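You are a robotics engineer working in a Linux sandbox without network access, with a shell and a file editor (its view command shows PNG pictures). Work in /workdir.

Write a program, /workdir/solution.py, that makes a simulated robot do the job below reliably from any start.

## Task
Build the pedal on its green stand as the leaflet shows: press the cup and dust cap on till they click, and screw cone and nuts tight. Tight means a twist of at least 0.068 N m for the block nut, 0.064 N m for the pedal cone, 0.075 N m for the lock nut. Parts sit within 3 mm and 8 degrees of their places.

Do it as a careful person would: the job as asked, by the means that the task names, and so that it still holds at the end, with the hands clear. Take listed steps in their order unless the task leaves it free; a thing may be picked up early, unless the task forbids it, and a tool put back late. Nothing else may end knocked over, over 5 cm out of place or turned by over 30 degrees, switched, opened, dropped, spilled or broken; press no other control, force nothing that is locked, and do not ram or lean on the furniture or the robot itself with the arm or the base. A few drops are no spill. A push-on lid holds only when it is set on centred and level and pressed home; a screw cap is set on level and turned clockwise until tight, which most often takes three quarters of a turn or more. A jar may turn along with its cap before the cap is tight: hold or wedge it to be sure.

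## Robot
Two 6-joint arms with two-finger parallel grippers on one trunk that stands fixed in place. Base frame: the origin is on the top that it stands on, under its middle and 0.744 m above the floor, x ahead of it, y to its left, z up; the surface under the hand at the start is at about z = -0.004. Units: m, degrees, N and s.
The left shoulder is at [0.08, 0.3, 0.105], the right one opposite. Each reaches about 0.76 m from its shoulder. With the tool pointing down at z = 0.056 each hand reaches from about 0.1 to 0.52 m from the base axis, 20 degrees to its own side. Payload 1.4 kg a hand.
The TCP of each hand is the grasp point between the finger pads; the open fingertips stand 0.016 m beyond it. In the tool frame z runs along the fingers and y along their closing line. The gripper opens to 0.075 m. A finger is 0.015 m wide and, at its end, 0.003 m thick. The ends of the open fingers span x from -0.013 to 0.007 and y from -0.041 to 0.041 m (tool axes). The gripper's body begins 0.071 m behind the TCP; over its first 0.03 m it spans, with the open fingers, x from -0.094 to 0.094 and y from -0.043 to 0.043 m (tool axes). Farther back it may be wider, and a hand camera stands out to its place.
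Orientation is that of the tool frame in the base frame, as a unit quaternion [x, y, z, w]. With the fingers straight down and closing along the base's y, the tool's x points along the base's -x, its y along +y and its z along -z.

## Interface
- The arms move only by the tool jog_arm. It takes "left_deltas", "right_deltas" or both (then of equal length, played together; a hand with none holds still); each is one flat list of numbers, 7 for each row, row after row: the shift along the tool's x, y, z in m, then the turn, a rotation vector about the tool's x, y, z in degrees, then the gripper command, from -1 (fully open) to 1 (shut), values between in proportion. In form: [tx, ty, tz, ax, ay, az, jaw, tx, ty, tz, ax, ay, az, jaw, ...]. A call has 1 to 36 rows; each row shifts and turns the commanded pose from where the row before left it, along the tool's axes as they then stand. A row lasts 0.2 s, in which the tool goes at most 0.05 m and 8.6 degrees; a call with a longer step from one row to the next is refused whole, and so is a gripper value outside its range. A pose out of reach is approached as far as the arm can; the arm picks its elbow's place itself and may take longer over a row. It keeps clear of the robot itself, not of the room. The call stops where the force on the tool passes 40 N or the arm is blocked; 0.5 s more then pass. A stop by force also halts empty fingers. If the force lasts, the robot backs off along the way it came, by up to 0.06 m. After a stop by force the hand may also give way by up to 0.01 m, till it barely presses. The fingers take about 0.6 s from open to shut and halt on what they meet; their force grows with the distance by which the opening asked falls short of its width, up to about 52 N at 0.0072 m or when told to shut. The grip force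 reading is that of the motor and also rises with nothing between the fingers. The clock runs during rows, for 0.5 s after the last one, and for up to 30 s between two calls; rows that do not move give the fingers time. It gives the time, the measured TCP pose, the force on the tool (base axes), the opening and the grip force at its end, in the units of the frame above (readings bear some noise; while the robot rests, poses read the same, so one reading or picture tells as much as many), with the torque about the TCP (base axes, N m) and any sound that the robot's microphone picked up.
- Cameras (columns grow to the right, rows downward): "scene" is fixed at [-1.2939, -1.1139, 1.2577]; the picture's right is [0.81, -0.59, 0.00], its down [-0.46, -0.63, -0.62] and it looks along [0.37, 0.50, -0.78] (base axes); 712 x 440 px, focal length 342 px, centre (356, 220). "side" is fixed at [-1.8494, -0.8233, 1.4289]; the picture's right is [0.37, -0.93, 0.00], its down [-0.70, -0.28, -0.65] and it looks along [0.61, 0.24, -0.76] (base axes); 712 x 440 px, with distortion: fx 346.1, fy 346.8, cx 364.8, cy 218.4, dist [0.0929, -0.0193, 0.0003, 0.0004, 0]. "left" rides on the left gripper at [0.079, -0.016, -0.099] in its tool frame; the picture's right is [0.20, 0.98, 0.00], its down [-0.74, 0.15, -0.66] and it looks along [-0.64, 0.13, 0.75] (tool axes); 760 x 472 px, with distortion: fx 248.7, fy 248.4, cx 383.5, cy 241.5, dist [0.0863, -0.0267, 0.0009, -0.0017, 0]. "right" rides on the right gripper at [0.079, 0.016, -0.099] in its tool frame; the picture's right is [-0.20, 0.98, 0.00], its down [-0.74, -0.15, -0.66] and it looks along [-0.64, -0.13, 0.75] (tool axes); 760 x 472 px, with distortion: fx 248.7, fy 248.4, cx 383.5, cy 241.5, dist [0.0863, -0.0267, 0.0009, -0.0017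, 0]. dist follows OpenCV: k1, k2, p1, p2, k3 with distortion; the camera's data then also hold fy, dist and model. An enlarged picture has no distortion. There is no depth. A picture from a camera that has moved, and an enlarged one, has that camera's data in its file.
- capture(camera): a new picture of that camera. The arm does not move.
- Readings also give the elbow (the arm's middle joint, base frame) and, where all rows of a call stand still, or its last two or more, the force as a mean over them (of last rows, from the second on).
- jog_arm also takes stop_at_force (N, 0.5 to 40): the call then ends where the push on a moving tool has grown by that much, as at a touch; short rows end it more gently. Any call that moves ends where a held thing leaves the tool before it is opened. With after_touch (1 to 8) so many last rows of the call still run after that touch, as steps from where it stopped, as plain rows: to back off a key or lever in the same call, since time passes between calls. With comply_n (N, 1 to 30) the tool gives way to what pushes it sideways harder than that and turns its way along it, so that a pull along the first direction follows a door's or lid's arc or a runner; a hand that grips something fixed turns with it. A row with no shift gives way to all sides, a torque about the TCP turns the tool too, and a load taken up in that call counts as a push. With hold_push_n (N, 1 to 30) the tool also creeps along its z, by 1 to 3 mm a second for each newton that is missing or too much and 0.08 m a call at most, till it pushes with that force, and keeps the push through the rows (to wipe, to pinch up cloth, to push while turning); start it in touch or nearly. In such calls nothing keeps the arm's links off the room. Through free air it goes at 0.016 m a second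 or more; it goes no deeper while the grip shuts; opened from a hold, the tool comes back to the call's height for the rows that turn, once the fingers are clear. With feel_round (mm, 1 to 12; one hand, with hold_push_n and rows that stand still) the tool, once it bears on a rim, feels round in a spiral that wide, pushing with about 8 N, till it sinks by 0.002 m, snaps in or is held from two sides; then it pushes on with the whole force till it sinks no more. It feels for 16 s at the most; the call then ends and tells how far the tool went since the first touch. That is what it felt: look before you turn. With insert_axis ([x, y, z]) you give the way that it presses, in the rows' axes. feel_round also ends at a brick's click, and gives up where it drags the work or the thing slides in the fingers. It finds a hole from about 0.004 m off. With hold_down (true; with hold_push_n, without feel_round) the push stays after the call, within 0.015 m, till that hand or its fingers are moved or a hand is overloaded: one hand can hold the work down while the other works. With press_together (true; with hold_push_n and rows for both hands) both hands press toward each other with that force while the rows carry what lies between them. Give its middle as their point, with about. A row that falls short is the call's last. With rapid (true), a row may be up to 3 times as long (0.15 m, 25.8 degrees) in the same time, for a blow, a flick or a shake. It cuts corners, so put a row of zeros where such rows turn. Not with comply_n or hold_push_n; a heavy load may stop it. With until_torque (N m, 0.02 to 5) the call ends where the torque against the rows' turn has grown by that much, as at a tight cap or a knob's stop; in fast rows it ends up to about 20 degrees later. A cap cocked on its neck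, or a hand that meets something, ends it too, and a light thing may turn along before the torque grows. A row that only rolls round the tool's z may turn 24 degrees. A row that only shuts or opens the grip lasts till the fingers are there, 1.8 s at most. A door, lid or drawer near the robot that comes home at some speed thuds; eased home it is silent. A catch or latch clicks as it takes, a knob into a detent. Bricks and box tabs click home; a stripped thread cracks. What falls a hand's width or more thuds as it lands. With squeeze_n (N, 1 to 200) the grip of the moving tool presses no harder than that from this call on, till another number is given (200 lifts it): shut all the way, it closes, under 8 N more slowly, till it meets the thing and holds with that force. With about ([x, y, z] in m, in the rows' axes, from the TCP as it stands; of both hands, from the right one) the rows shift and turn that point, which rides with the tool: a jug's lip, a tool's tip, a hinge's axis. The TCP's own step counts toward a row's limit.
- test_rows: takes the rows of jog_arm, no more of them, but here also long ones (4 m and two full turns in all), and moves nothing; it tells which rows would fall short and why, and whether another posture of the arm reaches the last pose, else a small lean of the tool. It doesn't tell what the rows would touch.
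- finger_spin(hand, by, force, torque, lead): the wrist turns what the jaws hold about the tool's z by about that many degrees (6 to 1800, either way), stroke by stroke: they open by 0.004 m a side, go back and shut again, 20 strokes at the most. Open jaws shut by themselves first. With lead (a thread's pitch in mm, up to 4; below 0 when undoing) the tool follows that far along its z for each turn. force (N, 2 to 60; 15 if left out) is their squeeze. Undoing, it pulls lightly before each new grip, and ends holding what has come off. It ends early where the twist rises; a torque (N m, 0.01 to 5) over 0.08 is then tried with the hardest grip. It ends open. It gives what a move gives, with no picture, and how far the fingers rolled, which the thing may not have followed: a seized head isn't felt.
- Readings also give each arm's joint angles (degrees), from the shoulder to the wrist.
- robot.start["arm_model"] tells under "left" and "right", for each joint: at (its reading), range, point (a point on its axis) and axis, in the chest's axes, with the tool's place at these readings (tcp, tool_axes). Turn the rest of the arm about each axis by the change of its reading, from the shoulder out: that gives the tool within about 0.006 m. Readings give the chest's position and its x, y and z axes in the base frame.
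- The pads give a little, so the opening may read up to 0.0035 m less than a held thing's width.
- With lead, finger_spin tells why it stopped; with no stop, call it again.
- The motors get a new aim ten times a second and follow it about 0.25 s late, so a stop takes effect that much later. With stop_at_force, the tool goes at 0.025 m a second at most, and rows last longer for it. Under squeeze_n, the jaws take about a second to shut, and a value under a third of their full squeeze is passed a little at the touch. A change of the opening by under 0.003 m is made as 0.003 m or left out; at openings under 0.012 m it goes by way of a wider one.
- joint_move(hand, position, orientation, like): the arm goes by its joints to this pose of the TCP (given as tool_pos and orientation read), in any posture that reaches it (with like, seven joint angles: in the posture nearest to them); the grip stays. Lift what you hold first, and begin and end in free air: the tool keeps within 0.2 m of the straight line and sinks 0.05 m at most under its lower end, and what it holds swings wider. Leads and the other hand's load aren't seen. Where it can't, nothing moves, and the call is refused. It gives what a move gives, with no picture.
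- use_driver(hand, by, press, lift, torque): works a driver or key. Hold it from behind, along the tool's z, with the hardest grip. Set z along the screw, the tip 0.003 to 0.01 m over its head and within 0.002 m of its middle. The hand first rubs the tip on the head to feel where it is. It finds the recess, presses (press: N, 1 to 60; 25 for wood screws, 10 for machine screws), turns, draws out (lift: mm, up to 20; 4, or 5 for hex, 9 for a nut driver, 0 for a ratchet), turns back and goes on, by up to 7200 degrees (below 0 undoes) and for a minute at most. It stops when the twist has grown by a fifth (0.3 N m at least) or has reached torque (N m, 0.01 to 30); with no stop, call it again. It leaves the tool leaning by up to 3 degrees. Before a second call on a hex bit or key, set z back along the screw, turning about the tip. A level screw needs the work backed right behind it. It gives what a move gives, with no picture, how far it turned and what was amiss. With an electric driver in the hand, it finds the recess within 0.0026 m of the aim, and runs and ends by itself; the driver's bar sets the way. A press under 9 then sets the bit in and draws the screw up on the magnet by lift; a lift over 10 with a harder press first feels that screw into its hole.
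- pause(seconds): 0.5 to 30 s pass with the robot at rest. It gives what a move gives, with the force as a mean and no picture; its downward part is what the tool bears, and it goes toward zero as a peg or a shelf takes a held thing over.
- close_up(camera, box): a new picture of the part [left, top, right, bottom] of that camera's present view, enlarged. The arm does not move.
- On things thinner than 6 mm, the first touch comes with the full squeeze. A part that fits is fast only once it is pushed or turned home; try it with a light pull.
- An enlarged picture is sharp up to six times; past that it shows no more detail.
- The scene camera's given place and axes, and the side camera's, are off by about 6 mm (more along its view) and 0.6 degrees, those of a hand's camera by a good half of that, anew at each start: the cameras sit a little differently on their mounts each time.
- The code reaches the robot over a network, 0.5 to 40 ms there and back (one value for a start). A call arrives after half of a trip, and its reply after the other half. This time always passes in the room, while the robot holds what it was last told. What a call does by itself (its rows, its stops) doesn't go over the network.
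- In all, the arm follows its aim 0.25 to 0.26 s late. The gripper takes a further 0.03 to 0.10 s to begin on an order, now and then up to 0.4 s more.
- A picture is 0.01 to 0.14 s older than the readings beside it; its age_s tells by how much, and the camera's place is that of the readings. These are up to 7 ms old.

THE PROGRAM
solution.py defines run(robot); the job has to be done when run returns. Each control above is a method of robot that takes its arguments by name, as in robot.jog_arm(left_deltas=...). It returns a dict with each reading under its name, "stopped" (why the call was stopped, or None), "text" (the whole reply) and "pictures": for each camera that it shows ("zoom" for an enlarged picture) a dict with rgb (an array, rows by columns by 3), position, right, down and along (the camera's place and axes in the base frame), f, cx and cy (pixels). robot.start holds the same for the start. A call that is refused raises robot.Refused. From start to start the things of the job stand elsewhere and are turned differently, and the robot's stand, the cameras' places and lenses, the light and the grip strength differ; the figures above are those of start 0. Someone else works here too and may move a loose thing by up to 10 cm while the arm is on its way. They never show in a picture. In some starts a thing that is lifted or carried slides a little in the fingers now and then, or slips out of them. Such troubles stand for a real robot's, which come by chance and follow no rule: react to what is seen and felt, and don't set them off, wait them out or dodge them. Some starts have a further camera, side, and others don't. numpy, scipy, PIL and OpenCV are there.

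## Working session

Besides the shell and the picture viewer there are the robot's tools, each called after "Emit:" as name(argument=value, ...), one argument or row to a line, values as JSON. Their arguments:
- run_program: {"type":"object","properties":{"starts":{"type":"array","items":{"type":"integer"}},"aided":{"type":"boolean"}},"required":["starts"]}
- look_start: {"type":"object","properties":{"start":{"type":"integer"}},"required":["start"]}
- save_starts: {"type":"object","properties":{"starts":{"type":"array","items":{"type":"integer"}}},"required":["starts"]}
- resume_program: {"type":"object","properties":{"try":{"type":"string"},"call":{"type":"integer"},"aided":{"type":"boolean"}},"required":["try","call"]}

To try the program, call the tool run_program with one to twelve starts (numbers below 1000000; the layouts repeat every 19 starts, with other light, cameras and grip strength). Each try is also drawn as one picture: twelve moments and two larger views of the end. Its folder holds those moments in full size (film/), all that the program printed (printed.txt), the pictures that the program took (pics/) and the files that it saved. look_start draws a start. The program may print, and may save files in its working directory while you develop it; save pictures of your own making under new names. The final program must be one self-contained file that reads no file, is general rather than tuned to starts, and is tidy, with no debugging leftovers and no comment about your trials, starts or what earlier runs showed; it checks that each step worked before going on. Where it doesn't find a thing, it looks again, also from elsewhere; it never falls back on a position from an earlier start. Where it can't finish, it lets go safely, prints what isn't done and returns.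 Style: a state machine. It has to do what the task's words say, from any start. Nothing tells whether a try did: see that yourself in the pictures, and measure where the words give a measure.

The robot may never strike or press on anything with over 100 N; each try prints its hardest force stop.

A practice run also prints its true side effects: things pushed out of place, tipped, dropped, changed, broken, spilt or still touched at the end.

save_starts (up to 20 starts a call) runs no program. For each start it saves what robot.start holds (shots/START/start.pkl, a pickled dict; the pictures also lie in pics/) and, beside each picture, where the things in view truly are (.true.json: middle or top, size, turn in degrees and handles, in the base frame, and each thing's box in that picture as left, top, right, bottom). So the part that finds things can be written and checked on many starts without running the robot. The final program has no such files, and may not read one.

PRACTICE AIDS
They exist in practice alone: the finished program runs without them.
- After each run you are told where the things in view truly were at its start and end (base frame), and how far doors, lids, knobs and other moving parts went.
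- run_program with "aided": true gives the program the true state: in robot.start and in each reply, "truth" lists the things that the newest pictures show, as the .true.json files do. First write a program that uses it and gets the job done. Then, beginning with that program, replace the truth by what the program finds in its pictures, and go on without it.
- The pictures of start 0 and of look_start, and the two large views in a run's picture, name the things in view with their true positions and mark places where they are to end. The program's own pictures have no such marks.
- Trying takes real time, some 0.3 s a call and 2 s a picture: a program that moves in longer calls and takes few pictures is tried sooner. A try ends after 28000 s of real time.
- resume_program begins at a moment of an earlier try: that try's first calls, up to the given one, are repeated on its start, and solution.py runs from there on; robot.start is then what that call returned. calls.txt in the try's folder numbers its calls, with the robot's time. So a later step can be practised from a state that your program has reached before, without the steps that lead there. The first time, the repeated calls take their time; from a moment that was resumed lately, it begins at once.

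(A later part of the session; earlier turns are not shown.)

View /workdir/pics/a.png

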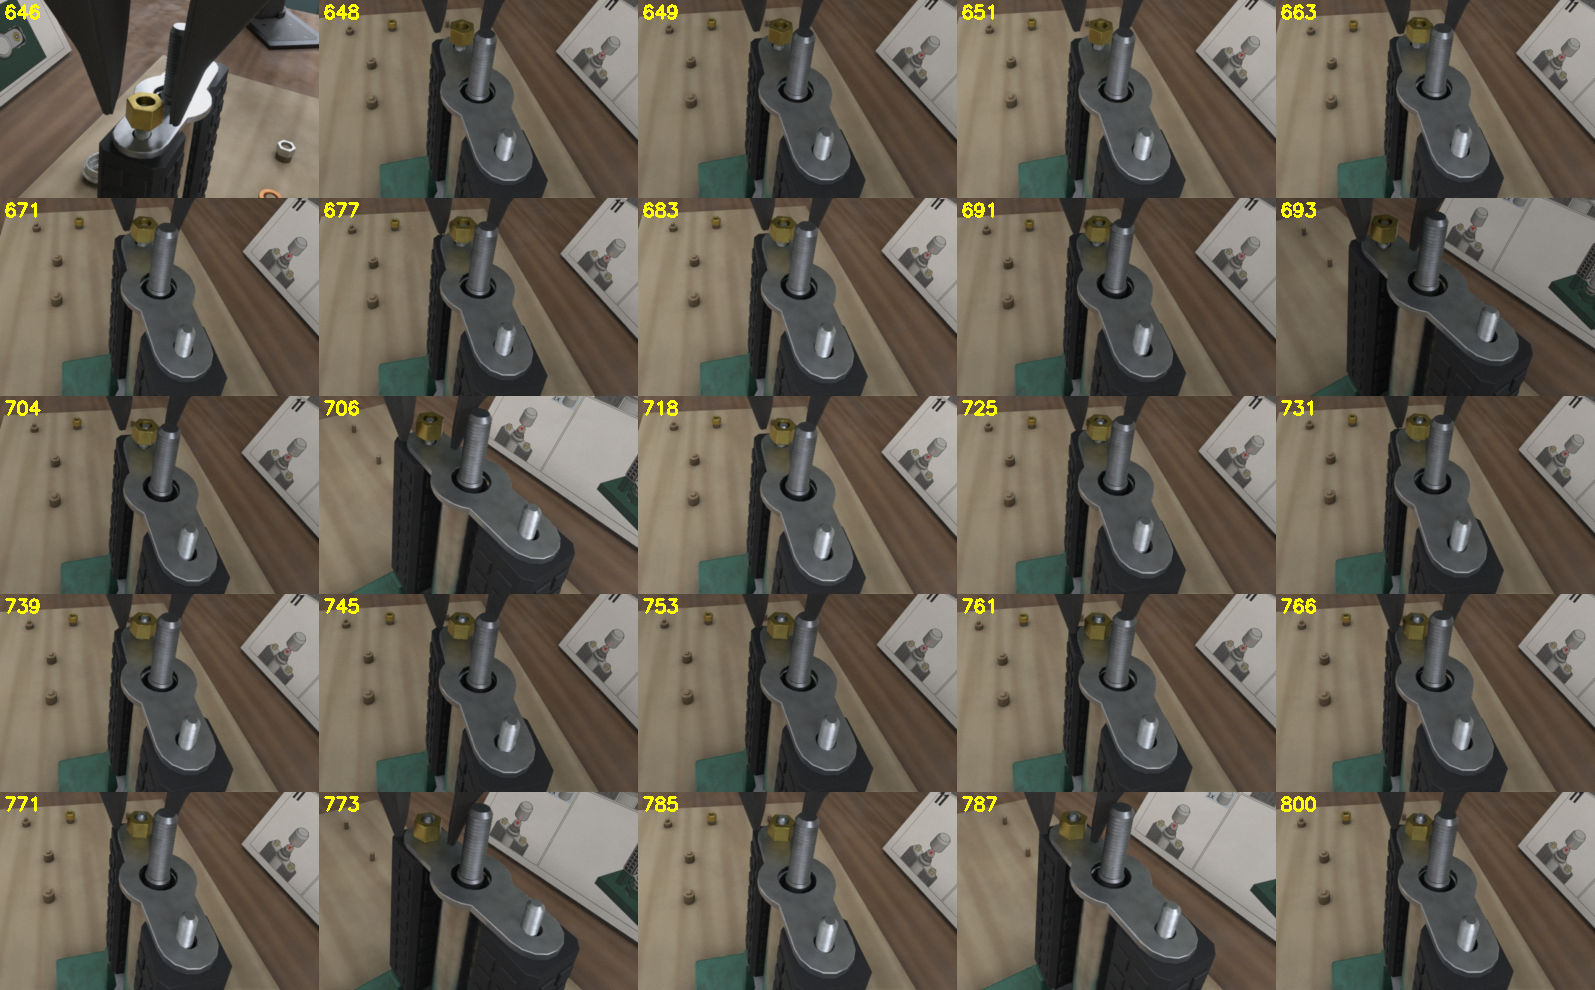

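```bash
cd /workdir; cat src/l_fix.py
```

```text
from k_skill import *


# ---------------------------------------------------------------- screwing and pressing

class Fixer:
    """Screws nuts tight in strokes about their axis, and presses parts home."""
    AT_NUT = np.diag([0.5, 0.5, 1, 0.01, 0.01, 0.01])
    IDLE_TWIST = 0.11  # what the joints' friction adds to the reading, until that has been measured
    SPARE_TWIST = 0.05
    PITCH = 1 * MM
    OVERPASS = 3 * MM
    STEADYING = 9.0  # the push that keeps the stand from turning along with a nut

    def __init__(self, cell, gauge, planner):
        self.cell, self.gauge, self.planner = cell, gauge, planner

    def look_at(self, arm, part, doubt=0.3 * MM):
        """Measures the hand against the pedal, and a part's height and turn on it. Tells whether the part shows."""
        part.frame = part.step.frame(part.frame[2, 3], heading(part.frame[:3, 0]))
        part.doubt = spread(np.array([0.1 * MM, 0.1 * MM, doubt]), np.array([0.3, 0.3, 6]) * DEG)
        return bool(self.gauge.measure(part, [arm], part.kind.spins(10 * DEG)))

    def height_of(self, arm, part, doubt):
        for size in (1, 3):
            if self.look_at(arm, part, size * doubt):
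                return part.frame[2, 3]
            self.gauge.loosen(arm, 1)
        raise Setback(f"the {part.kind.name} does not show on the pedal")

    def come_down(self, descent, part, swing=0.0):
        """Brings the open fingers down to just over a part on the pedal."""
        arm, hand = descent.arm, descent.hand
        self.cell.make_room(descent, swing)
        arm.set_opening(descent.opening + 6 * MM)
        self.cell.enter(descent)
        for rise in (arm.hand[2, 3] - hand[2, 3] - 4 * MM, 8 * MM):
            self.look_at(arm, part)
            while rise > 12 * MM and not arm.line(arm.hand, shifted(hand, rise * EZ), arm.angles, 6 * MM):
                rise -= 4 * MM
            arm.glide(shifted(hand, rise * EZ), 6 * MM)
            arm.settle(shifted(hand, rise * EZ), apply(hand, PAD), AT_PART, 1.5 * MM)
        self.look_at(arm, part)
        self.gauge.teach(arm)
        arm.set_opening(descent.opening)

    def swing(self, descent, part, start, end, lift, free=True, push=0.0):
        """Takes the hand round a part's axis from one azimuth to another; free fingers keep higher on their way."""
        arm, path = descent.arm, [descent.arm.angles]
        azimuths = np.linspace(start, end, int(abs(end - start) / (7.5 * DEG)) + 2)
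        stations = itertools.product(azimuths, [self.OVERPASS]) if free else itertools.product(azimuths[1:-1], [lift])
        for azimuth, rise in (*stations, (end, lift)):
            hand = descent.grip.hand(part.step.held_at(part.frame[2, 3], azimuth))
            path.append(arm.reach(shifted(hand, rise * EZ), path[-1]))
            if path[-1] is None:
                raise Setback(f"the {arm.side} arm cannot swing round the {part.kind.name}")
        arm.drive(path[1:], free, push)

    def twist(self, arm, enough):
        """The torque with which the arm turns clockwise, its own friction included; read again if it is enough."""
        readings = [arm.reply[arm.side + "_ft_torque"][2]]
        while np.mean(readings) > enough and len(readings) < 3:
            arm.rest()
            readings.append(arm.reply[arm.side + "_ft_torque"][2])
        return np.mean(readings)

    def seize(self, descent, part, azimuth, squeeze):
        """Closes the fingers on a part, higher up if they meet the wider thing under it. Gives how much higher."""
        arm, lift = descent.arm, 0.0
        for _ in range(3):
            hand = shifted(descent.grip.hand(part.step.held_at(part.frame[2, 3], azimuth)), lift * EZ)
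            arm.settle(hand, apply(hand, PAD), self.AT_NUT, 0.9 * MM, 3)
            arm.set_opening(0, squeeze_n=squeeze)
            trace("  shut", round(azimuth / DEG), arm.width, arm.reply[arm.side + "_grip_force"], "LIFTED" if lift else "")  # DEV
            if self.spans(descent):
                return lift
            if arm.width > descent.grip.width:
                lift += 1 * MM
            arm.let_go(descent.opening)
            arm.glide(shifted(hand, 1.5 * MM * EZ))
            self.look_at(arm, part)
        raise Setback(f"the fingers are not on the {part.kind.name}")

    def spans(self, descent):
        """Whether the shut fingers stand as wide as the part is, across its flats or its corners."""
        return 0.8 < descent.arm.width / descent.grip.width < 1.16

    def stroke(self, descent, part, azimuths, squeeze, enough=np.inf, push=0.0):
        """Grips a part and turns it through the azimuths until the twist is enough. Gives the twist at each stop."""
        arm, lift, twists = descent.arm, self.seize(descent, part, azimuths[0], squeeze), []
        for start, end in itertools.pairwise(azimuths):
            self.swing(descent, part, start, end, lift - 0.5 * MM, free=False, push=push)
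            twists.append(self.twist(arm, enough))
            trace("  turned", round(end / DEG), arm.width, arm.reply[arm.side + "_grip_force"], twists[-1])  # DEV
            trace("    load", np.array(arm.reply[arm.side + "_wrist_force"]), (arm.aim - arm.angles) / DEG, "slack", arm.slack / np.repeat([MM, DEG], 3), "enough %.3f" % enough, "pad", apply(arm.hand, PAD) / MM)  # DEV
            if twists[-1] > enough or not self.spans(descent):
                break
        arm.let_go(descent.opening)
        return twists

    def screw(self, part):
        """Runs a nut down, and tightens it until the twist has twice exceeded the idle one by more than is asked."""
        descent, span = self.planner.turning(part)
        if descent is None:
            raise Impasse(f"no arm can turn the {part.kind.name}")
        arm, step, high, low = descent.arm, part.step, descent.yaw + span / 2, descent.yaw - span / 2
        trace("  turning", arm.side, "lean", np.arccos(-descent.grip.frame[2, 2]) / DEG, high / DEG, span / DEG)  # DEV
        self.come_down(descent, part, span / 2)
        for start, end in itertools.pairwise((descent.yaw, low, high)):
            self.swing(descent, part, start, end, self.OVERPASS)
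            self.look_at(arm, part)
            self.gauge.teach(arm)
        idle, heights, proofs, stalls = [self.IDLE_TWIST] * 3, [np.inf] * 2, 0, 0
        while proofs < 2 and stalls * span < 1200 * DEG:
            heights.append(self.height_of(arm, part, 0.4 * MM))
            stalled = min(heights[:-2]) - heights[-1] < 0.7 * self.PITCH * span / (2 * np.pi)
            near, start = stalled or proofs or heights[-1] < (step.seat + 0.8) * MM, high
            square = high - 25 * DEG + wrap(heading(part.frame[:3, 0]) - high + 55 * DEG, 60 * DEG)
            if near and low + 20 * DEG < square < high - 8 * DEG:
                start = square
                self.swing(descent, part, high, start, 1 * MM)
                self.look_at(arm, part)
            azimuths = np.linspace(start, low, round((start - low) / (20 * DEG)) + 1 if near or len(idle) < 8 else 2)
            enough = np.median(idle) + step.torque + self.SPARE_TWIST
            squeeze = np.interp(stalls * span / DEG, (400, 900), (0.42, 0.52)) / descent.grip.width if near else 12
            steadied = near and (stalls * span > 150 * DEG or self.cell.setbacks > 0)
            twists = self.stroke(descent, part, azimuths, squeeze, enough, self.STEADYING if steadied else 0.0)
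            proofs, stalls, idle = proofs + (twists[-1] > enough), stalls + stalled, idle + ([] if near else twists)
            part.frame = shifted(part.frame, -EZ * self.PITCH * span / (2 * np.pi) * (not near))
            self.swing(descent, part, azimuths[len(twists)], high if proofs < 2 else descent.yaw, 1 * MM)
        arm.back_out()
        if proofs < 2 or heights[-1] > (step.seat + 2) * MM:
            raise Setback(f"the {part.kind.name} does not get tight on its seat")

    def straighten(self, block):
        """Turns a tread block on its rod until it is square to the pedal."""
        descent = self.planner.holding(block)
        if descent is None:
            raise Impasse("no arm can turn the tread block")
        self.come_down(descent, block)
        askew = descent.yaw + wrap(heading(block.frame[:3, 0]), np.pi / 2)
        self.swing(descent, block, descent.yaw, askew, 1 * MM)
        self.stroke(descent, block, (askew, descent.yaw), block.kind.squeeze)
        descent.arm.back_out()

    def press(self, part):
        """Pushes a part straight down, harder and harder, until it clicks."""
        descent = self.planner.holding(part)
        if descent is None:
            raise Impasse(f"no arm can press the {part.kind.name}")
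        arm = descent.arm
        trace("  pressing", arm.side, "lean", np.arccos(-descent.grip.frame[2, 2]) / DEG, descent.yaw / DEG)  # DEV
        self.come_down(descent, part)
        for attempt, rise in enumerate(np.array([2, 0, 1, 2]) * MM):
            hand = descent.grip.hand(part.step.frame(part.frame[2, 3] + rise, descent.yaw))
            arm.settle(hand, apply(hand, PAD), AT_PART, 0.7 * MM)
            self.gauge.measure(part, [arm])
            if attempt:
                arm.set_opening(0, squeeze_n=30)
                if abs(arm.width - descent.grip.width + 1.5 * MM) < 2 * MM:
                    break
                arm.let_go(descent.opening)
        else:
            raise Setback(f"the fingers are not on the {part.kind.name}")
        angles, (hand, jacobian) = arm.angles, arm.real.jacobian(arm.angles)
        tip = apply(hand, TIP_CORNERS[1])
        give = -(lever(tip - hand[:3, 3]) @ jacobian)[2] / arm.STIFFNESS
        self.cell.hush()
        for force in range(4, 53, 4):
            stopped = arm.command([angles + give * (force - k) for k in (2, 0, 0)])
            moved = apply(arm.real.forward(arm.angles), TIP_CORNERS[1]) - tip
            trace("  push", force, moved / MM, arm.reply[arm.side + "_wrist_force"], arm.width, stopped)  # DEV
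            if stopped or self.cell.heard(*CLICKS) or norm(moved[:2]) > 7 * MM or moved[2] < -(12 + 0.4 * force) * MM:
                break
        arm.command(np.linspace(arm.aim, angles, 5)[1:])
        arm.let_go(descent.opening)
        arm.back_out()
        if not self.cell.heard(*CLICKS) and abs(self.height_of(arm, part, 2 * MM) - part.step.seat * MM) > 0.7 * MM:
            raise Setback(f"the {part.kind.name} has not gone home")
```

```bash
cd /workdir; cat src/c_kit.py; cat src/j_plan.py
```

```text
from b_shape import *


# ---------------------------------------------------------------- the robot's and the kit's bodies

def finger_shape(side):
    """One finger in the hand's axes, with its pad in the plane y = 0."""
    shape = Shape(1).line((-4.3, 0, 16), (-37.9, 0.27 * side, -21))
    shape.line((6.5, 3.15 * side, 15), (7.2, 7.6 * side, -11.3)).line((7.2, 7.6 * side, -11.3), (7.4, 11.5 * side, -21))
    shape.step = 0.3
    shape.line((6.5, 0, 16), (-4.3, 0, 16)).line((6.5, 0, 16), (6.5, 2.5 * side, 16))
    sections = [(16, -4.3, 6.5, 3.0), (-11.3, -29.1, 7.2, 7.6), (-21, -37.9, 7.4, 11.5), (-56, -72, 8, 28),
                (-71, -88, 8, 8)]
    for pair in zip(sections, sections[1:]):
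        shape.solid([(x, y * side, z) for z, far, near, thick in pair for x in (far, near) for y in (0, thick)])
    return shape


def box_shape(x, y, z):
    return Shape(10).solid(list(itertools.product(x, y, z)))


def add_plate(shape, low, high):
    """The outline that both plates of the pedal have."""
    neck = np.arcsin(9.45 / 14)
    for z, side in itertools.product((low, high), (-1, 1)):
        shape.ring(9, z, 26 * side, -side * np.pi / 2, np.pi)
        shape.ring(14, z, 0, neck + (side < 0) * np.pi, np.pi - 2 * neck)
        for y in (-1, 1):
            shape.line((14 * side * np.cos(neck), 9.45 * y, z), (26 * side, 9 * y, z))
    shape.solid([(*p, z) for p in stadium(26, 9) for z in (low, high)])
    return shape.lathe([(14, low), (14, high)], smooth=(0, 1))


def stand_shape():
    shape = Shape(2).prism(rectangle(54.7, 39.7), 2.5, 18.6).lathe([(16, 18.6), (16, 34.1)])
    for side in (-1, 1):
        shape.prism(rectangle(4.9, 11.7, 29 * side), 18.6, 52.6)
    shape.step = 1.2
    for side in (-1, 1):
        shape.lathe([(2.5, 55.5), (2.5, 137.6), (2.5, 146.75), (1.45, 148)], 26 * side, smooth=(2,))
    shape.lathe([(4.5, 65), (4.5, 138), (3.9, 139), (3.9, 163.5), (2.9, 165)], smooth=(0, 2, 3))
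    return add_plate(shape, 53, 55.5)


def leaflet_shape():
    (front, low), (back, high) = LEAFLET_SHEET
    profile = (front, low), (97, 0), (97, high), (back, high)
    shape = Shape(10).solid([(x, y, z) for x in (-210, 210) for y, z in profile])
    for x, y, z in ((-210, front, low), (210, back, high)):
        shape.line((x, front, low), (x, back, high)).line((-210, y, z), (210, y, z))
    return shape


FINGERS = {side: finger_shape(side) for side in (-1, 1)}
PAD = np.array([1.1, 0, 10.6]) * MM
TIP_CORNERS = np.array([(-4.3, 0, 16), (6.5, 0, 16)]) * MM
PALM = box_shape((-94, 8), (-45, 45), (-100, -71)).lathe([(38, -195), (38, -100)], -44)
CAMERA_CASE = box_shape((-13, 13), (-13, 13), (-25, 0)).solid(
    [(x, y + 0.75 * along, z + 0.65 * along - 12)
     for x, y, z in itertools.product((-5, 5), repeat=3) for along in (0, 80)])
CAMERA_ROOM = box_shape((-22, 22), (-22, 50), (-26, -1))
LINK_RADII = (45, 42, 38)
POLE = Shape(10).lathe([(60, -10), (60, 30)]).lathe([(25, 30), (25, 700)])
PLINTH = box_shape((-52, 52), (-112, 112), (-67, -45))
STAND = stand_shape()
BOARD_HALF = np.array([280, 110]) * MM
TABLE_LEVEL = -12 * MM
BOARD = Shape(8).prism(rectangle(*BOARD_HALF / MM), TABLE_LEVEL / MM, 0)
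SPINDLE = Shape(10).lathe([(4.2, 138), (4.2, 165)])
PEG = Shape(10).lathe([(4, 0), (4, 16)])
HERE = np.eye(4)
LEAFLET_SHEET = np.array([(-95, 4), (76, 263)])
LEAFLET = leaflet_shape()
TABLE = box_shape((-700, 700), (-500, 400), (-60, -12))
WALL = box_shape((-700, 900), (390, 600), (0, 800))
CLUTTER = box_shape((-700, 700), (-500, 400), (-60, 85))


def block_shape():
    quarters = [rotation(EZ * k * np.pi / 2) for k in range(4)]
    shape = Shape(1).prism([(turn @ (11.13, y, 0))[:2] for turn in quarters for y in (-8.4, 8.4)], 0, 80,
                           upright_edges=False)
    for turn in quarters[:2]:
        shape.solid([turn @ corner for corner in itertools.product((-11.9, 11.9), (-6.85, 6.85), (5, 75))])
    treads = (np.linspace(8, 72, 8)[:, None] + np.linspace(-2, 2, 5)).ravel()
    shape.ribs = [turn @ (x, y * side, 0) + np.outer(treads, EZ)
                  for turn in quarters for x, y in ((11.13, 8.4), (11.9, 6.85)) for side in (-1, 1)]
    return shape.ring(2.9, 0).ring(2.9, 80)


def plate_shape():
    shape = add_plate(Shape(1), 0.15, 2.35)
    for (radius, x), z in itertools.product([(2.9, -26), (6.85, 0), (2.9, 26)], (0.15, 2.35)):
        shape.ring(radius, z, x)
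    return shape


def nut_shape(flats, height, bore):
    return Shape(0.5).prism(hexagon(flats), 0, height).ring(bore, 0).ring(bore, height)


def cage_shape():
    shape = Shape(0.6).lathe([(8.83, 1.65), (8.83, 2.35)]).ring(4.5, 1.65).ring(4.5, 2.35)
    for k in range(11):
        shape.ball(6.8 * level(k * 2 * np.pi / 11) + 2 * EZ, 1.83)
    return shape


@dataclass(frozen=True)
class Band:
    """A place on a part where fingers can close. Sizes in mm, angles in degrees."""
    width: float
    turns: Sequence  # the turns about the part's axis at which they can
    lowest: float  # how far down the fingertips reach when they come from above
    highest: float  # and how far up when they come from below
    x: float = 0.0
    cost: float = 0.0  # how much less sure the hold is


@dataclass(frozen=True, eq=False)
class Kind:
    """A kind of part. Its frame lies in the middle of its underside as it is built in."""
    name: str
    shape: Shape
    folds: int  # how many turns about its axis look alike; 0 if all do
    reversible: bool
    rests: Sequence  # the tilts of its axis at which it can lie, in degrees
    bands: Sequence
    clarity: float  # the share of its edges that a picture of it usually shows
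    squeeze: float = 18.0
    last_resorts: Sequence = ()  # further bands, for a part that lies at the very end of an arm's reach

    @property
    def height(self):
        return self.shape.box[1][2]

    @property
    def thin(self):
        return self.height < 5 * MM

    @property
    def keyed(self):
        """Whether its turn about its axis matters on the pedal."""
        return self.folds in (2, 4)

    @property
    def swivels(self):
        """Whether it turns between the pads at the least touch."""
        return self.thin and not self.keyed

    def spins(self, spacing):
        """Turns about its axis, about spacing apart, that make it look different."""
        count = round(2 * np.pi / self.folds / spacing) if self.folds else 1
        return [pose(axes=rotation(EZ * 2 * np.pi * (k - count // 2) / max(count * self.folds, 1)))
                for k in range(count)]

    def attitudes(self, tilt, spacing):
        """Its frames at one tilt for all headings, with its middle over the origin and its lowest point at z = 0."""
        tilted = pose(axes=rotation(EY * tilt * DEG))
        if tilt % 180 == 0:
            frames = [spin @ tilted for spin in self.spins(spacing)]
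        else:
            frames = [pose(axes=rotation(EZ * yaw)) @ tilted @ roll for roll in self.spins(45 * DEG)[::-1]
                      for yaw in np.arange(0, np.pi * (2 - self.reversible), spacing)]
        middle, corners = self.shape.middle, self.shape.corners
        return [shifted(frame, -np.r_[apply(frame, middle)[:2], apply(frame, corners)[:, 2].min()]) for frame in frames]


ALL_ROUND, FOUR_FLATS, SIX_FLATS = range(0, 360, 15), range(0, 360, 90), range(30, 360, 60)
BARREL = Kind("barrel", Shape(1).lathe([(8.73, 0), (8.73, 80)]).ring(6.63, 0).ring(6.63, 80),
              0, True, (0, 90), [Band(17.5, ALL_ROUND, 55, 25)], 0.68, 30)
BLOCK = Kind("tread block", block_shape(), 4, True, (0, 90),
             [Band(23, FOUR_FLATS, 55, 25), Band(23, FOUR_FLATS, 68, 12, cost=0.5), Band(23, FOUR_FLATS, 60, 20, -5, 1),
              Band(27.6, range(45, 360, 90), 55, 25, cost=2)], 0.78, 35,
             [Band(width, range(turn, 360, 90), 69, None, 8, 3)
              for turn, width in ((0, 23), (15, 25), (28, 26), (62, 26), (75, 25))])
PLATE = Kind("end plate", plate_shape(), 2, True, (0,),
             [Band(18.4, (0, 180), -under, 2.5 + under, x, cost)
              for under, cost in ((5, 0), (-0.2, 3)) for x in (-21, 21)], 0.7,
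             last_resorts=[Band(28, (turn, turn + 180), -5, 7.5, cost=1) for turn in (-28, -14, 14, 28)])
NUT = Kind("block nut", nut_shape(10, 6.9, 2.76), 6, True, (0, 90),
           [Band(10, SIX_FLATS, -1, 8), Band(10, SIX_FLATS, 1, 6, cost=0.5)], 0.7)
CUP = Kind("cup", Shape(0.8).lathe([(6.4, 0), (6.4, 6), (13, 6), (13, 8)]).tube(9.77, 11.1, 8, 14).ring(4.9, 0),
           0, False, (0, 180, 42, 108),
           [Band(22.2, ALL_ROUND, 10, None), Band(26, ALL_ROUND, None, 13, cost=0.5)], 0.58)
CAGE = Kind("ball cage", cage_shape(), 11, True, (0,),
            [Band(17.6, ALL_ROUND, -3.5, 7.5), Band(17.6, ALL_ROUND, 0.4, 3.6, cost=0.5)], 0.54)
CONE = Kind("cone",
            Shape(0.6).prism(hexagon(14), 2.6, 9.4).lathe([(5.5, 0), (8.55, 2.6)]).ring(4.23, 9.4).ring(4.23, 0),
            6, False, (0, 180, 103), [Band(14, SIX_FLATS, 3.2, None), Band(17, ALL_ROUND, None, 5, cost=0.5)], 0.6)
WASHER = Kind("washer", Shape(0.5).lathe([(8, 0.2), (8, 1.35)]).ring(4.22, 0.2).ring(4.22, 1.35),
              0, True, (0,), [Band(16, ALL_ROUND, -5, 6.5), Band(16, ALL_ROUND, 0.1, 1.5, cost=0.5)], 0.56)
LOCK_NUT = Kind("lock nut", nut_shape(12, 6.5, 4.18), 6, True, (0, 90),
                [Band(12, SIX_FLATS, 0.5, 6), Band(12, SIX_FLATS, 1.5, 5, cost=0.5)], 0.62)
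CAP = Kind("dust cap", Shape(0.8).lathe([(13, 0), (13, 22), (10.65, 26)], smooth=(1,)).ring(11.9, 0),
           0, False, (0, 180, 90), [Band(26, ALL_ROUND, 8, 14)], 0.6, 25)


@dataclass(frozen=True, eq=False)
class Step:
    """One step of the leaflet. Lengths in mm."""
    kind: Kind
    x: float  # which of the two rods and the spindle takes the part
    mouths: tuple  # the heights at which it has to find its way over or into something
    rest: float  # the height to which it slides
    seat: float  # the height at which it ends
    peg: tuple  # where the board has a peg for it
    fixing: str = None
    hold: Band = None  # where the fingers screw, press or straighten it
    floor: float = 0.0  # and how low their tips may come for that
    torque: float = 0.0

    @property
    def pegged(self):
        """Whether the part is kept on its peg, rather than left about."""
        return self.kind not in (BLOCK, CUP, CAP)

    def frame(self, height=None, yaw=0.0):
        return pose((self.x * MM, 0, self.seat * MM if height is None else height), rotation(EZ * yaw))

    def held_at(self, height, yaw):
        """The frame for the fingers to go by when the part is at this height."""
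        return self.frame(max(height, (self.floor - self.hold.lowest) * MM), yaw)


STEPS = [Step(BARREL, 0, (165,), 55.5, 55.5, (-115, 50, 0)),
         Step(BLOCK, -26, (148,), 55.5, 55.5, (-235, 50, 0), hold=Band(23, FOUR_FLATS, 71, None)),
         Step(BLOCK, 26, (148,), 55.5, 55.5, (-175, 50, 0), hold=Band(23, FOUR_FLATS, 71, None)),
         Step(PLATE, 0, (165, 148), 135.5, 135.5, (-150, -45, 9)),
         Step(NUT, -26, (148,), 143, 138, (-240, -70, 6), "screw", Band(10, SIX_FLATS, -1, None), 139.4, 0.068),
         Step(NUT, 26, (148,), 143, 138, (-240, -20, 6), "screw", Band(10, SIX_FLATS, -1, None), 139.4, 0.068),
         Step(CUP, 0, (165,), 134, 132, (110, 50, 4), "press", Band(22.2, ALL_ROUND, 10.4, None)),
         Step(CAGE, 0, (165,), 141, 141, (170, 50, 8)),
         Step(CONE, 0, (165,), 150.6, 144.7, (230, 50, 5), "screw", Band(14, SIX_FLATS, 3.5, None), 148, 0.064),
         Step(WASHER, 0, (165,), 154.6, 154.6, (110, -40, 9)),
         Step(LOCK_NUT, 0, (165,), 162, 156.5, (170, -40, 6), "screw", Band(12, SIX_FLATS, -1, None), 158.2, 0.075),
         Step(CAP, 0, (165, 146), 142.4, 140.2, (230, -40, 0), "press", Band(0, ALL_ROUND, 27, None))]


@dataclass(eq=False)
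class Part:
    """A part, with its pose on the board or, while an arm holds it, in that hand."""
    kind: Kind
    frame: np.ndarray = None
    doubt: np.ndarray = None
    holder: object = None
    band: Band = None
    step: Step = None
    last_seen: np.ndarray = None
    clarity: dict = field(default_factory=dict)  # how well it has last shown in the hand, for each arm's camera

    @property
    def shape(self):
        return self.kind.shape

    @property
    def place(self):
        return self.holder.hand @ self.frame if self.holder else self.frame

    def pass_to(self, holder, frame):
        if self.holder:
            self.holder.part = None
        if holder:
            holder.part = self
        self.holder, self.frame, self.step, self.clarity = holder, frame, None, {}

    def build_in(self, step, height, yaw):
        self.pass_to(None, step.frame(height, yaw))
        self.step = step

    def lose(self):
        self.last_seen = self.place[:3, 3]
        self.pass_to(None, None)


def resting_doubt(kind, frame, shift):
    """The doubt about a part that lies on something."""
    carry, lean = lever(-frame[:3, :3] @ kind.shape.middle), 1 if abs(frame[2, 2]) > 0.95 else 4
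    return carry @ spread(np.array([shift, shift, 2.5 * MM]), np.array([lean, lean, 6]) * DEG) @ carry.T
from i_gauge import *


# ---------------------------------------------------------------- choosing grips

@dataclass(eq=False)
class Grip:
    """A way to hold a part: its pose in the hand, and the band by which it is held."""
    frame: np.ndarray
    band: Band
    cost: float = 0.0

    @property
    def width(self):
        return self.band.width * MM

    def moved(self, by):
        return Grip(self.frame @ by, self.band, self.cost)

    def hand(self, place):
        return place @ inverse(self.frame)


@dataclass(eq=False)
class Descent:
    """A straight approach to a part's place, from the motor angles above to those below; way points back along it."""
    arm: Arm
    grip: Grip
    place: np.ndarray
    opening: float
    above: np.ndarray
    below: np.ndarray
    cost: float
    way: np.ndarray
    skew: float = 0.0  # how far the closing fingers are to swing a lying part round

    @property
    def yaw(self):
        return heading(self.place[:3, 0])

    @property
    def hand(self):
        return self.grip.hand(self.place)

    def hand_at(self, part):
        """The hand's pose for the part where it is now. It does not follow a round part's turn about its axis."""
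        place = skewed(part, part.place, self.skew)
        hand, axis = self.grip.hand(place), place[:3, 2] * (self.grip.band.turns == ALL_ROUND)
        return turned(hand, axis * (difference(self.hand, hand)[3:] @ axis), place[:3, 3])


def cheapest(choices):
    return min(filter(None, choices), key=lambda choice: choice.cost, default=None)


def grip_at(band, edge, lean, cost=0.0):
    """The grip whose fingertips reach to the height edge of a part, and lean by that angle from its axis."""
    axes = hand_axes(0, lean)
    reach = (TIP_CORNERS - PAD) @ axes[2]
    height = edge - (reach.min() if abs(lean) <= np.pi / 2 else reach.max())
    return Grip(inverse(pose((band.x * MM, 0, height) - axes @ PAD, axes)), band, cost)
< truncated lines 342-410 >
...all = self.cell.floor, self.cell.furniture, self.cell.small_things(without)
        return tightness((bodies[:2], floor, 0, 1), (bodies[:2], small, 0.8, 5), (bodies[:2], furniture, least / 2, 12),
                         (bodies[2:], floor + small + self.cell.plinths, least, 20), (bodies, links[:1], 15, 30),
                         (bodies[2:] + links, furniture, least + 4, 30), (links[1:], floor + small, least + 4, 25),
                         (bodies + links[1:], arm.twin.link_bodies(arm.PARKED)[:1], 30, 70))

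    def descent(self, arm, grip, place, opening, rises, without=(), way=EZ):
        """The way to a place from the farthest of rises (least, most) that the arm can make."""
        hand = grip.hand(place)
        angles = below = arm.reach(hand)
        cost = 0.0
        for rise in np.unique(np.r_[np.arange(0, rises[1], 12 * MM), rises]):
            raised = shifted(hand, rise * way)
            higher = None if angles is None else arm.reach(raised, angles)
            crowding = None if higher is None else self.crowding(arm, higher, raised, opening, without)
            if crowding is None:
                if rise <= rises[0]:
                    return None
                cost += 6 * (rises[1] - rise)
                break
            angles, cost = higher, max(cost, crowding + self.strain(arm, higher))
        return Descent(arm, grip, place, opening, angles, below, cost + grip.cost, way)

    def easiest(self, arm, options, work_out, enough=3):
        """The best descent for the (grip, place) options, of which those with easy postures are tried first."""
        postures = [(arm.reach(grip.hand(place)), grip, place) for grip, place in options]
        postures = sorted((p for p in postures if p[0] is not None), key=lambda p: self.strain(arm, p[0]))
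        return cheapest(itertools.islice(filter(None, (work_out(grip, place) for _, grip, place in postures)), enough))

    def picking(self, arm, part, grip, place, skew=0.0):
        """The way down to a part that lies at place, or that is to lie there."""
        def work_out(variant, _):
            for spare in (22, 14, 8):
                opening = min(grip.width + spare * MM + part.kind.height * abs(np.sin(skew)), arm.WIDEST)
                descent = self.descent(arm, variant, place, opening, (least, max(least, 115 * MM)), [part])
                if descent:
                    eye = (descent.hand @ arm.mount)[:3, 3] + 20 * MM * EZ
                    unseen = hidden(apply(place, part.shape.corners), eye, self.cell.things([part])[2:], 0).mean()
                    awry = abs(skew) + max(0.0, abs(descent.hand[2, 1]) - 0.1) + max(0.0, descent.hand[2, 2] + 0.45)
                    return replace(descent, cost=descent.cost + 2 * unseen + (22 - spare) / 20 + 3 * awry, skew=skew)
            return None

        place = skewed(part, place, skew)
        least = 175 * MM - place[2, 3] if apply(place, part.shape.corners)[:, 2].min() > 50 * MM else 35 * MM
        hands = [(variant, variant.hand(place)) for variant in variants(part.kind, grip)]
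        slant, tilt = np.array((30, 76) if self.daring else (12, 62)) * DEG
        return self.easiest(arm, [(variant, place) for variant, hand in hands
                                  if abs(hand[2, 1]) < np.sin(slant) and hand[2, 2] < -np.cos(tilt)], work_out)

    def forgiving(self, descent):
        """Whether the start of a descent stays within reach if the part turns a little between the pads."""
        hand = descent.arm.real.forward(descent.above)
        pivoted = [turned(hand, hand[:3, 1] * turn * DEG, apply(hand, PAD)) for turn in (-7, 7)]
        return all(descent.arm.reach(each, descent.above) is not None for each in pivoted)

    def placing(self, arm, step, grip, part):
        """The way down the step's rod or spindle, as far as the fingers can go along."""
        def work_out(_, place):
            for drop in np.unique(np.minimum([0, 2, 4, 7, 10, 15], max(0, step.mouths[-1] - 3 - step.rest))) * MM:
                rise = step.mouths[0] * MM + self.HOVER - place[2, 3] - drop
                descent = self.descent(arm, grip, shifted(place, drop * EZ), grip.width + 5 * MM, (rise, rise), [part])
                if descent:
                    descent.cost += drop / (60 * MM if step.kind.thin else 8 * MM) + 0.5 * (not self.forgiving(descent))
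                    return descent
            return None

        folds = step.kind.folds if step.kind.keyed else 24
        return self.easiest(arm, [(grip, step.frame(step.rest * MM, 2 * np.pi * k / folds)) for k in range(folds)],
                            work_out, 2)

    def delivering(self, part, step):
        """The way onto the pedal for a part that is held; one that swivels may come to it aslant."""
        turns = np.array([0, -10, 10, -20, 20, -30, 30] if part.kind.swivels else [0]) * DEG
        held = (Grip(turned(part.frame, EY * turn, part.frame[:3, 3]), part.band) for turn in turns)
        return next(filter(None, (self.placing(part.holder, step, grip, part) for grip in held)), None)

    def building(self, part, step):
        """The (arm, grip) pairs that can build a part in, with the cost of that in the grip; the best first."""
        descents = filter(None, (self.placing(arm, step, grip, part)
                                 for arm in self.cell.arms for grip in grips(part.kind.bands, self.LEANS)))
        return [(d.arm, Grip(d.grip.frame, d.grip.band, d.cost)) for d in sorted(descents, key=lambda d: d.cost)]

    def direct(self, part, place, building):
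        """The best descent to a part with one of the grips in which it can be built in."""
        best = None
        for arm, grip in building:
            if best is None or grip.cost + 0.3 < best.cost:
                best = cheapest([best, self.picking(arm, part, grip, place)])
        return best

    def meeting(self, giver, part, held, grip):
        """(How tight it is, the way of approach in the giver's hand) if one hand is to take what the other holds."""
        hand, cost = grip.hand(held.frame), 0.0
        mine = giver.hand_bodies(HERE, held.width) + giver.hand_bodies(HERE, held.width + 12 * MM)
        way, retreat = parting_way(hand, HERE), parting_way(HERE, hand)
        for gap, spare in (*((-gap * retreat, 0) for gap in (0, 10, 30)), *((gap * way, 18) for gap in (0, 8, 20, 45))):
            theirs = giver.twin.hand_bodies(shifted(hand, gap * MM), grip.width + spare * MM)
            tight = tightness((theirs[:2], mine[:2] + mine[4:6], 2, 8), (theirs[2:], mine[2:6], 12, 40),
                              (theirs[:2], mine[2:4], 12, 30))
            if tight is None:
                return None
            cost = max(cost, tight)
        unseen = hidden(apply(held.frame, part.shape.corners), (hand @ giver.twin.mount)[:3, 3], mine[:4], 0).mean()
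        return cost + 2 * unseen, way

    def handing(self, giver, part, held, building):
        """The giver's motor angles, and the other arm's descent, for taking over a part in the grip held; or None."""
        def traits(hands):
            return np.hstack([hands[:, :3, 3], 0.15 * hands[:, :3, 0], 0.15 * hands[:, :3, 2]])

        taker = giver.twin
        meetings = [(variant, self.meeting(giver, part, held, variant))
                    for arm, grip in building if arm is taker for variant in variants(part.kind, grip)]
        meetings = sorted(((Grip(grip.frame, grip.band, grip.cost + meeting[0]), meeting[1])
                           for grip, meeting in meetings if meeting), key=lambda meeting: meeting[0].cost)
        if not meetings:
            return None
        offers, takes = (np.array([arm.real.forward(angles) for angles in self.postures]) for arm in (giver, taker))
        handy, tree, choices = np.nonzero(np.abs(offers[:, 2, 3] - 0.3) < 0.12)[0], KDTree(traits(takes)), []
        for grip, way in meetings[:24]:
            for index in handy[np.argsort(tree.query(traits(offers[handy] @ grip.hand(held.frame)))[0])[:6]]:
                angles, offer = self.postures[index], offers[index]
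                descent = self.descent(taker, grip, offer @ held.frame, grip.width + 18 * MM, (40 * MM, 60 * MM),
                                       [part], offer[:3, :3] @ way)
                if descent and self.apart(giver, angles, descent):
                    choices.append((descent.cost + self.strain(giver, angles), angles, descent))
        return min(choices, key=lambda choice: choice[0])[1:] if choices else None

    def apart(self, giver, angles, descent):
        """Whether the giver, at these motor angles, is clear of all things and of the arm that takes over."""
        taker, hand, links = descent.arm, descent.hand, giver.link_bodies(angles)
        mine, theirs = giver.hand_bodies(giver.real.forward(angles), 40 * MM), taker.link_bodies(descent.below)
        tight = tightness((mine, self.cell.things() + links[:1] + theirs, 45, 46), (mine, [(CLUTTER, HERE)], 25, 26),
                          (links, self.cell.things()[2:] + theirs + taker.hand_bodies(hand, 40 * MM), 25, 26))
        return tight is not None and giver.allowed_beside(angles, (descent.below, descent.above))

    def clearings(self, part):
        """Free spots on the board, those first that are roomy and lie within easy reach of both arms."""
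        grid = np.array(list(itertools.product(range(-230, 231, 10), range(-80, 81, 10), [0]))) * MM
        spots, things = apply(self.cell.board, grid), self.cell.small_things([part])
        room = np.min([shape.box_gap(apply(inverse(frame), spots)) for shape, frame in things], axis=0)
        room -= part.shape.radius
        cost = sum((np.linalg.norm(spots - arm.foot, axis=1) - 0.3) ** 2 for arm in self.cell.arms) + (room < 18 * MM)
        spots = spots[[index for index in np.argsort(cost) if room[index] > 3 * MM]]
        while len(spots):
            yield spots[0]
            spots = spots[np.linalg.norm(spots - spots[0], axis=1) > 50 * MM]

    def setting_down(self, arm, part, held, building=None, drop=0.0):
        """A descent that lays a part on the board; with building, so that it can then be built in without more ado."""
        for spot, tilt in itertools.product(itertools.islice(self.clearings(part), 8), part.kind.rests):
            for attitude in part.kind.attitudes(tilt, 30 * DEG):
                descent = self.picking(arm, part, held, shifted(attitude, spot + drop * EZ))
                if descent and (building is None or self.direct(part, descent.place, building)):
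                    return descent
        return None

    def putting_away(self, part):
        """Any descent that lays a held part on the board, from just above it if the fingertips reach under the part."""
        descents = (self.setting_down(part.holder, part, grip_of(part), drop=drop * MM) for drop in (0, 4, 8))
        return next(filter(None, descents), None)

    def fetching(self, parts, building):
        """The one of the parts, and the descent to it, by which it gets to the pedal with the least regripping."""
        direct = {self.direct(part, part.frame, building): part for part in parts}
        if any(direct):
            return direct[cheapest(direct)], cheapest(direct)
        bands, leans, skews = parts[0].kind.bands, self.LEANS + self.ODD_LEANS, [0]
        if self.daring:
            bands = [*bands, *parts[0].kind.last_resorts]
            leans, skews = range(-178, 181, 2), (0, -7, 7, -15, 15, -30, 30)
        taken = {self.picking(arm, part, grip, part.frame, skew * DEG): part for part in parts for arm in self.cell.arms
                 for grip in grips(bands, leans) for skew in (skews if abs(part.frame[2, 2]) < 0.5 else [0])}
        pickings = sorted(filter(None, taken), key=lambda descent: descent.cost - 0.7 * descent.grip.cost)
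        for sequel, descent in itertools.product((self.handing, self.setting_down), pickings[:8]):
            if sequel(descent.arm, taken[descent], descent.grip, building):
                return taken[descent], descent
        return taken[cheapest(taken)], cheapest(taken)

    # screwing and pressing

    def stack(self, step):
        """The parts that the fingertips come close to, by design, while they fix a part."""
        return [part for part in self.cell.parts if part.step and (part.step.x == step.x or part.kind is PLATE)]

    def fixing(self, arm, part, grip, azimuth):
        """The way down to a part on the pedal for open fingers that lean toward azimuth."""
        place = part.step.held_at(part.frame[2, 3], azimuth)
        rise = 180 * MM - apply(grip.hand(place), TIP_CORNERS)[:, 2].min()
        return self.descent(arm, grip, place, around(grip), (rise, rise), self.stack(part.step))

    def holding(self, part):
        """The best descent for a grip on a part that is on the pedal."""
        def work_out(grip, place):
            return self.fixing(arm, part, grip, heading(place[:3, 0]))

        hold, found = part.step.hold, []
        for arm, lean in itertools.product(self.cell.arms, np.array([12, 20, 28, 36, 45]) * DEG):
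            options = [(grip_at(hold, hold.lowest * MM, lean, 2 * lean), part.step.frame(part.frame[2, 3], turn * DEG))
                       for turn in hold.turns]
            found.append(self.easiest(arm, options, work_out))
        return cheapest(found)

    def turning(self, part):
        """The best (descent to a nut, angle through which the hand can swing, half of it to either side)."""
        step, choices = part.step, []
        flanks = apply(step.frame(), np.array([(0, 3.5, 5), (0, -3.5, 5)]) * MM)
        for arm, lean in itertools.product(self.cell.arms, np.array([14, 21, 28, 32, 36, 45]) * DEG):
            grip, arc = grip_at(step.hold, step.hold.lowest * MM, lean), []
            for azimuth in heading(-arm.foot) + np.arange(-90, 91, 5) * DEG:
                angles = arm.reach(grip.hand(shifted(step.held_at(part.frame[2, 3], azimuth), 3 * MM * EZ)))
                lowest, crowding = grip.hand(step.held_at(0, azimuth)), None
                if arm.real.margin(angles) > self.MARGIN:
                    crowding = self.crowding(arm, angles, lowest, around(grip), self.stack(step))
                if crowding is None:
                    arc = []
                    continue
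                arc.append((azimuth, crowding + 0.3 * self.strain(arm, angles) + 1.5 * stretch(angles)))
                shown = not SPINDLE.hides(flanks, (lowest @ arm.mount)[:3, 3], 0).any()
                for first in range(len(arc) - 5 if shown or not step.x else 0):
                    span, worst = azimuth - arc[first][0], max(cost for _, cost in arc[first:])
                    choices.append((worst + 3 / span + lean, arm, grip, azimuth, span))
        for _, arm, grip, azimuth, span in sorted(choices, key=lambda choice: choice[0]):
            descent = self.fixing(arm, part, grip, azimuth - span / 2)
            if descent:
                return descent, span
        return None, 0.0
```

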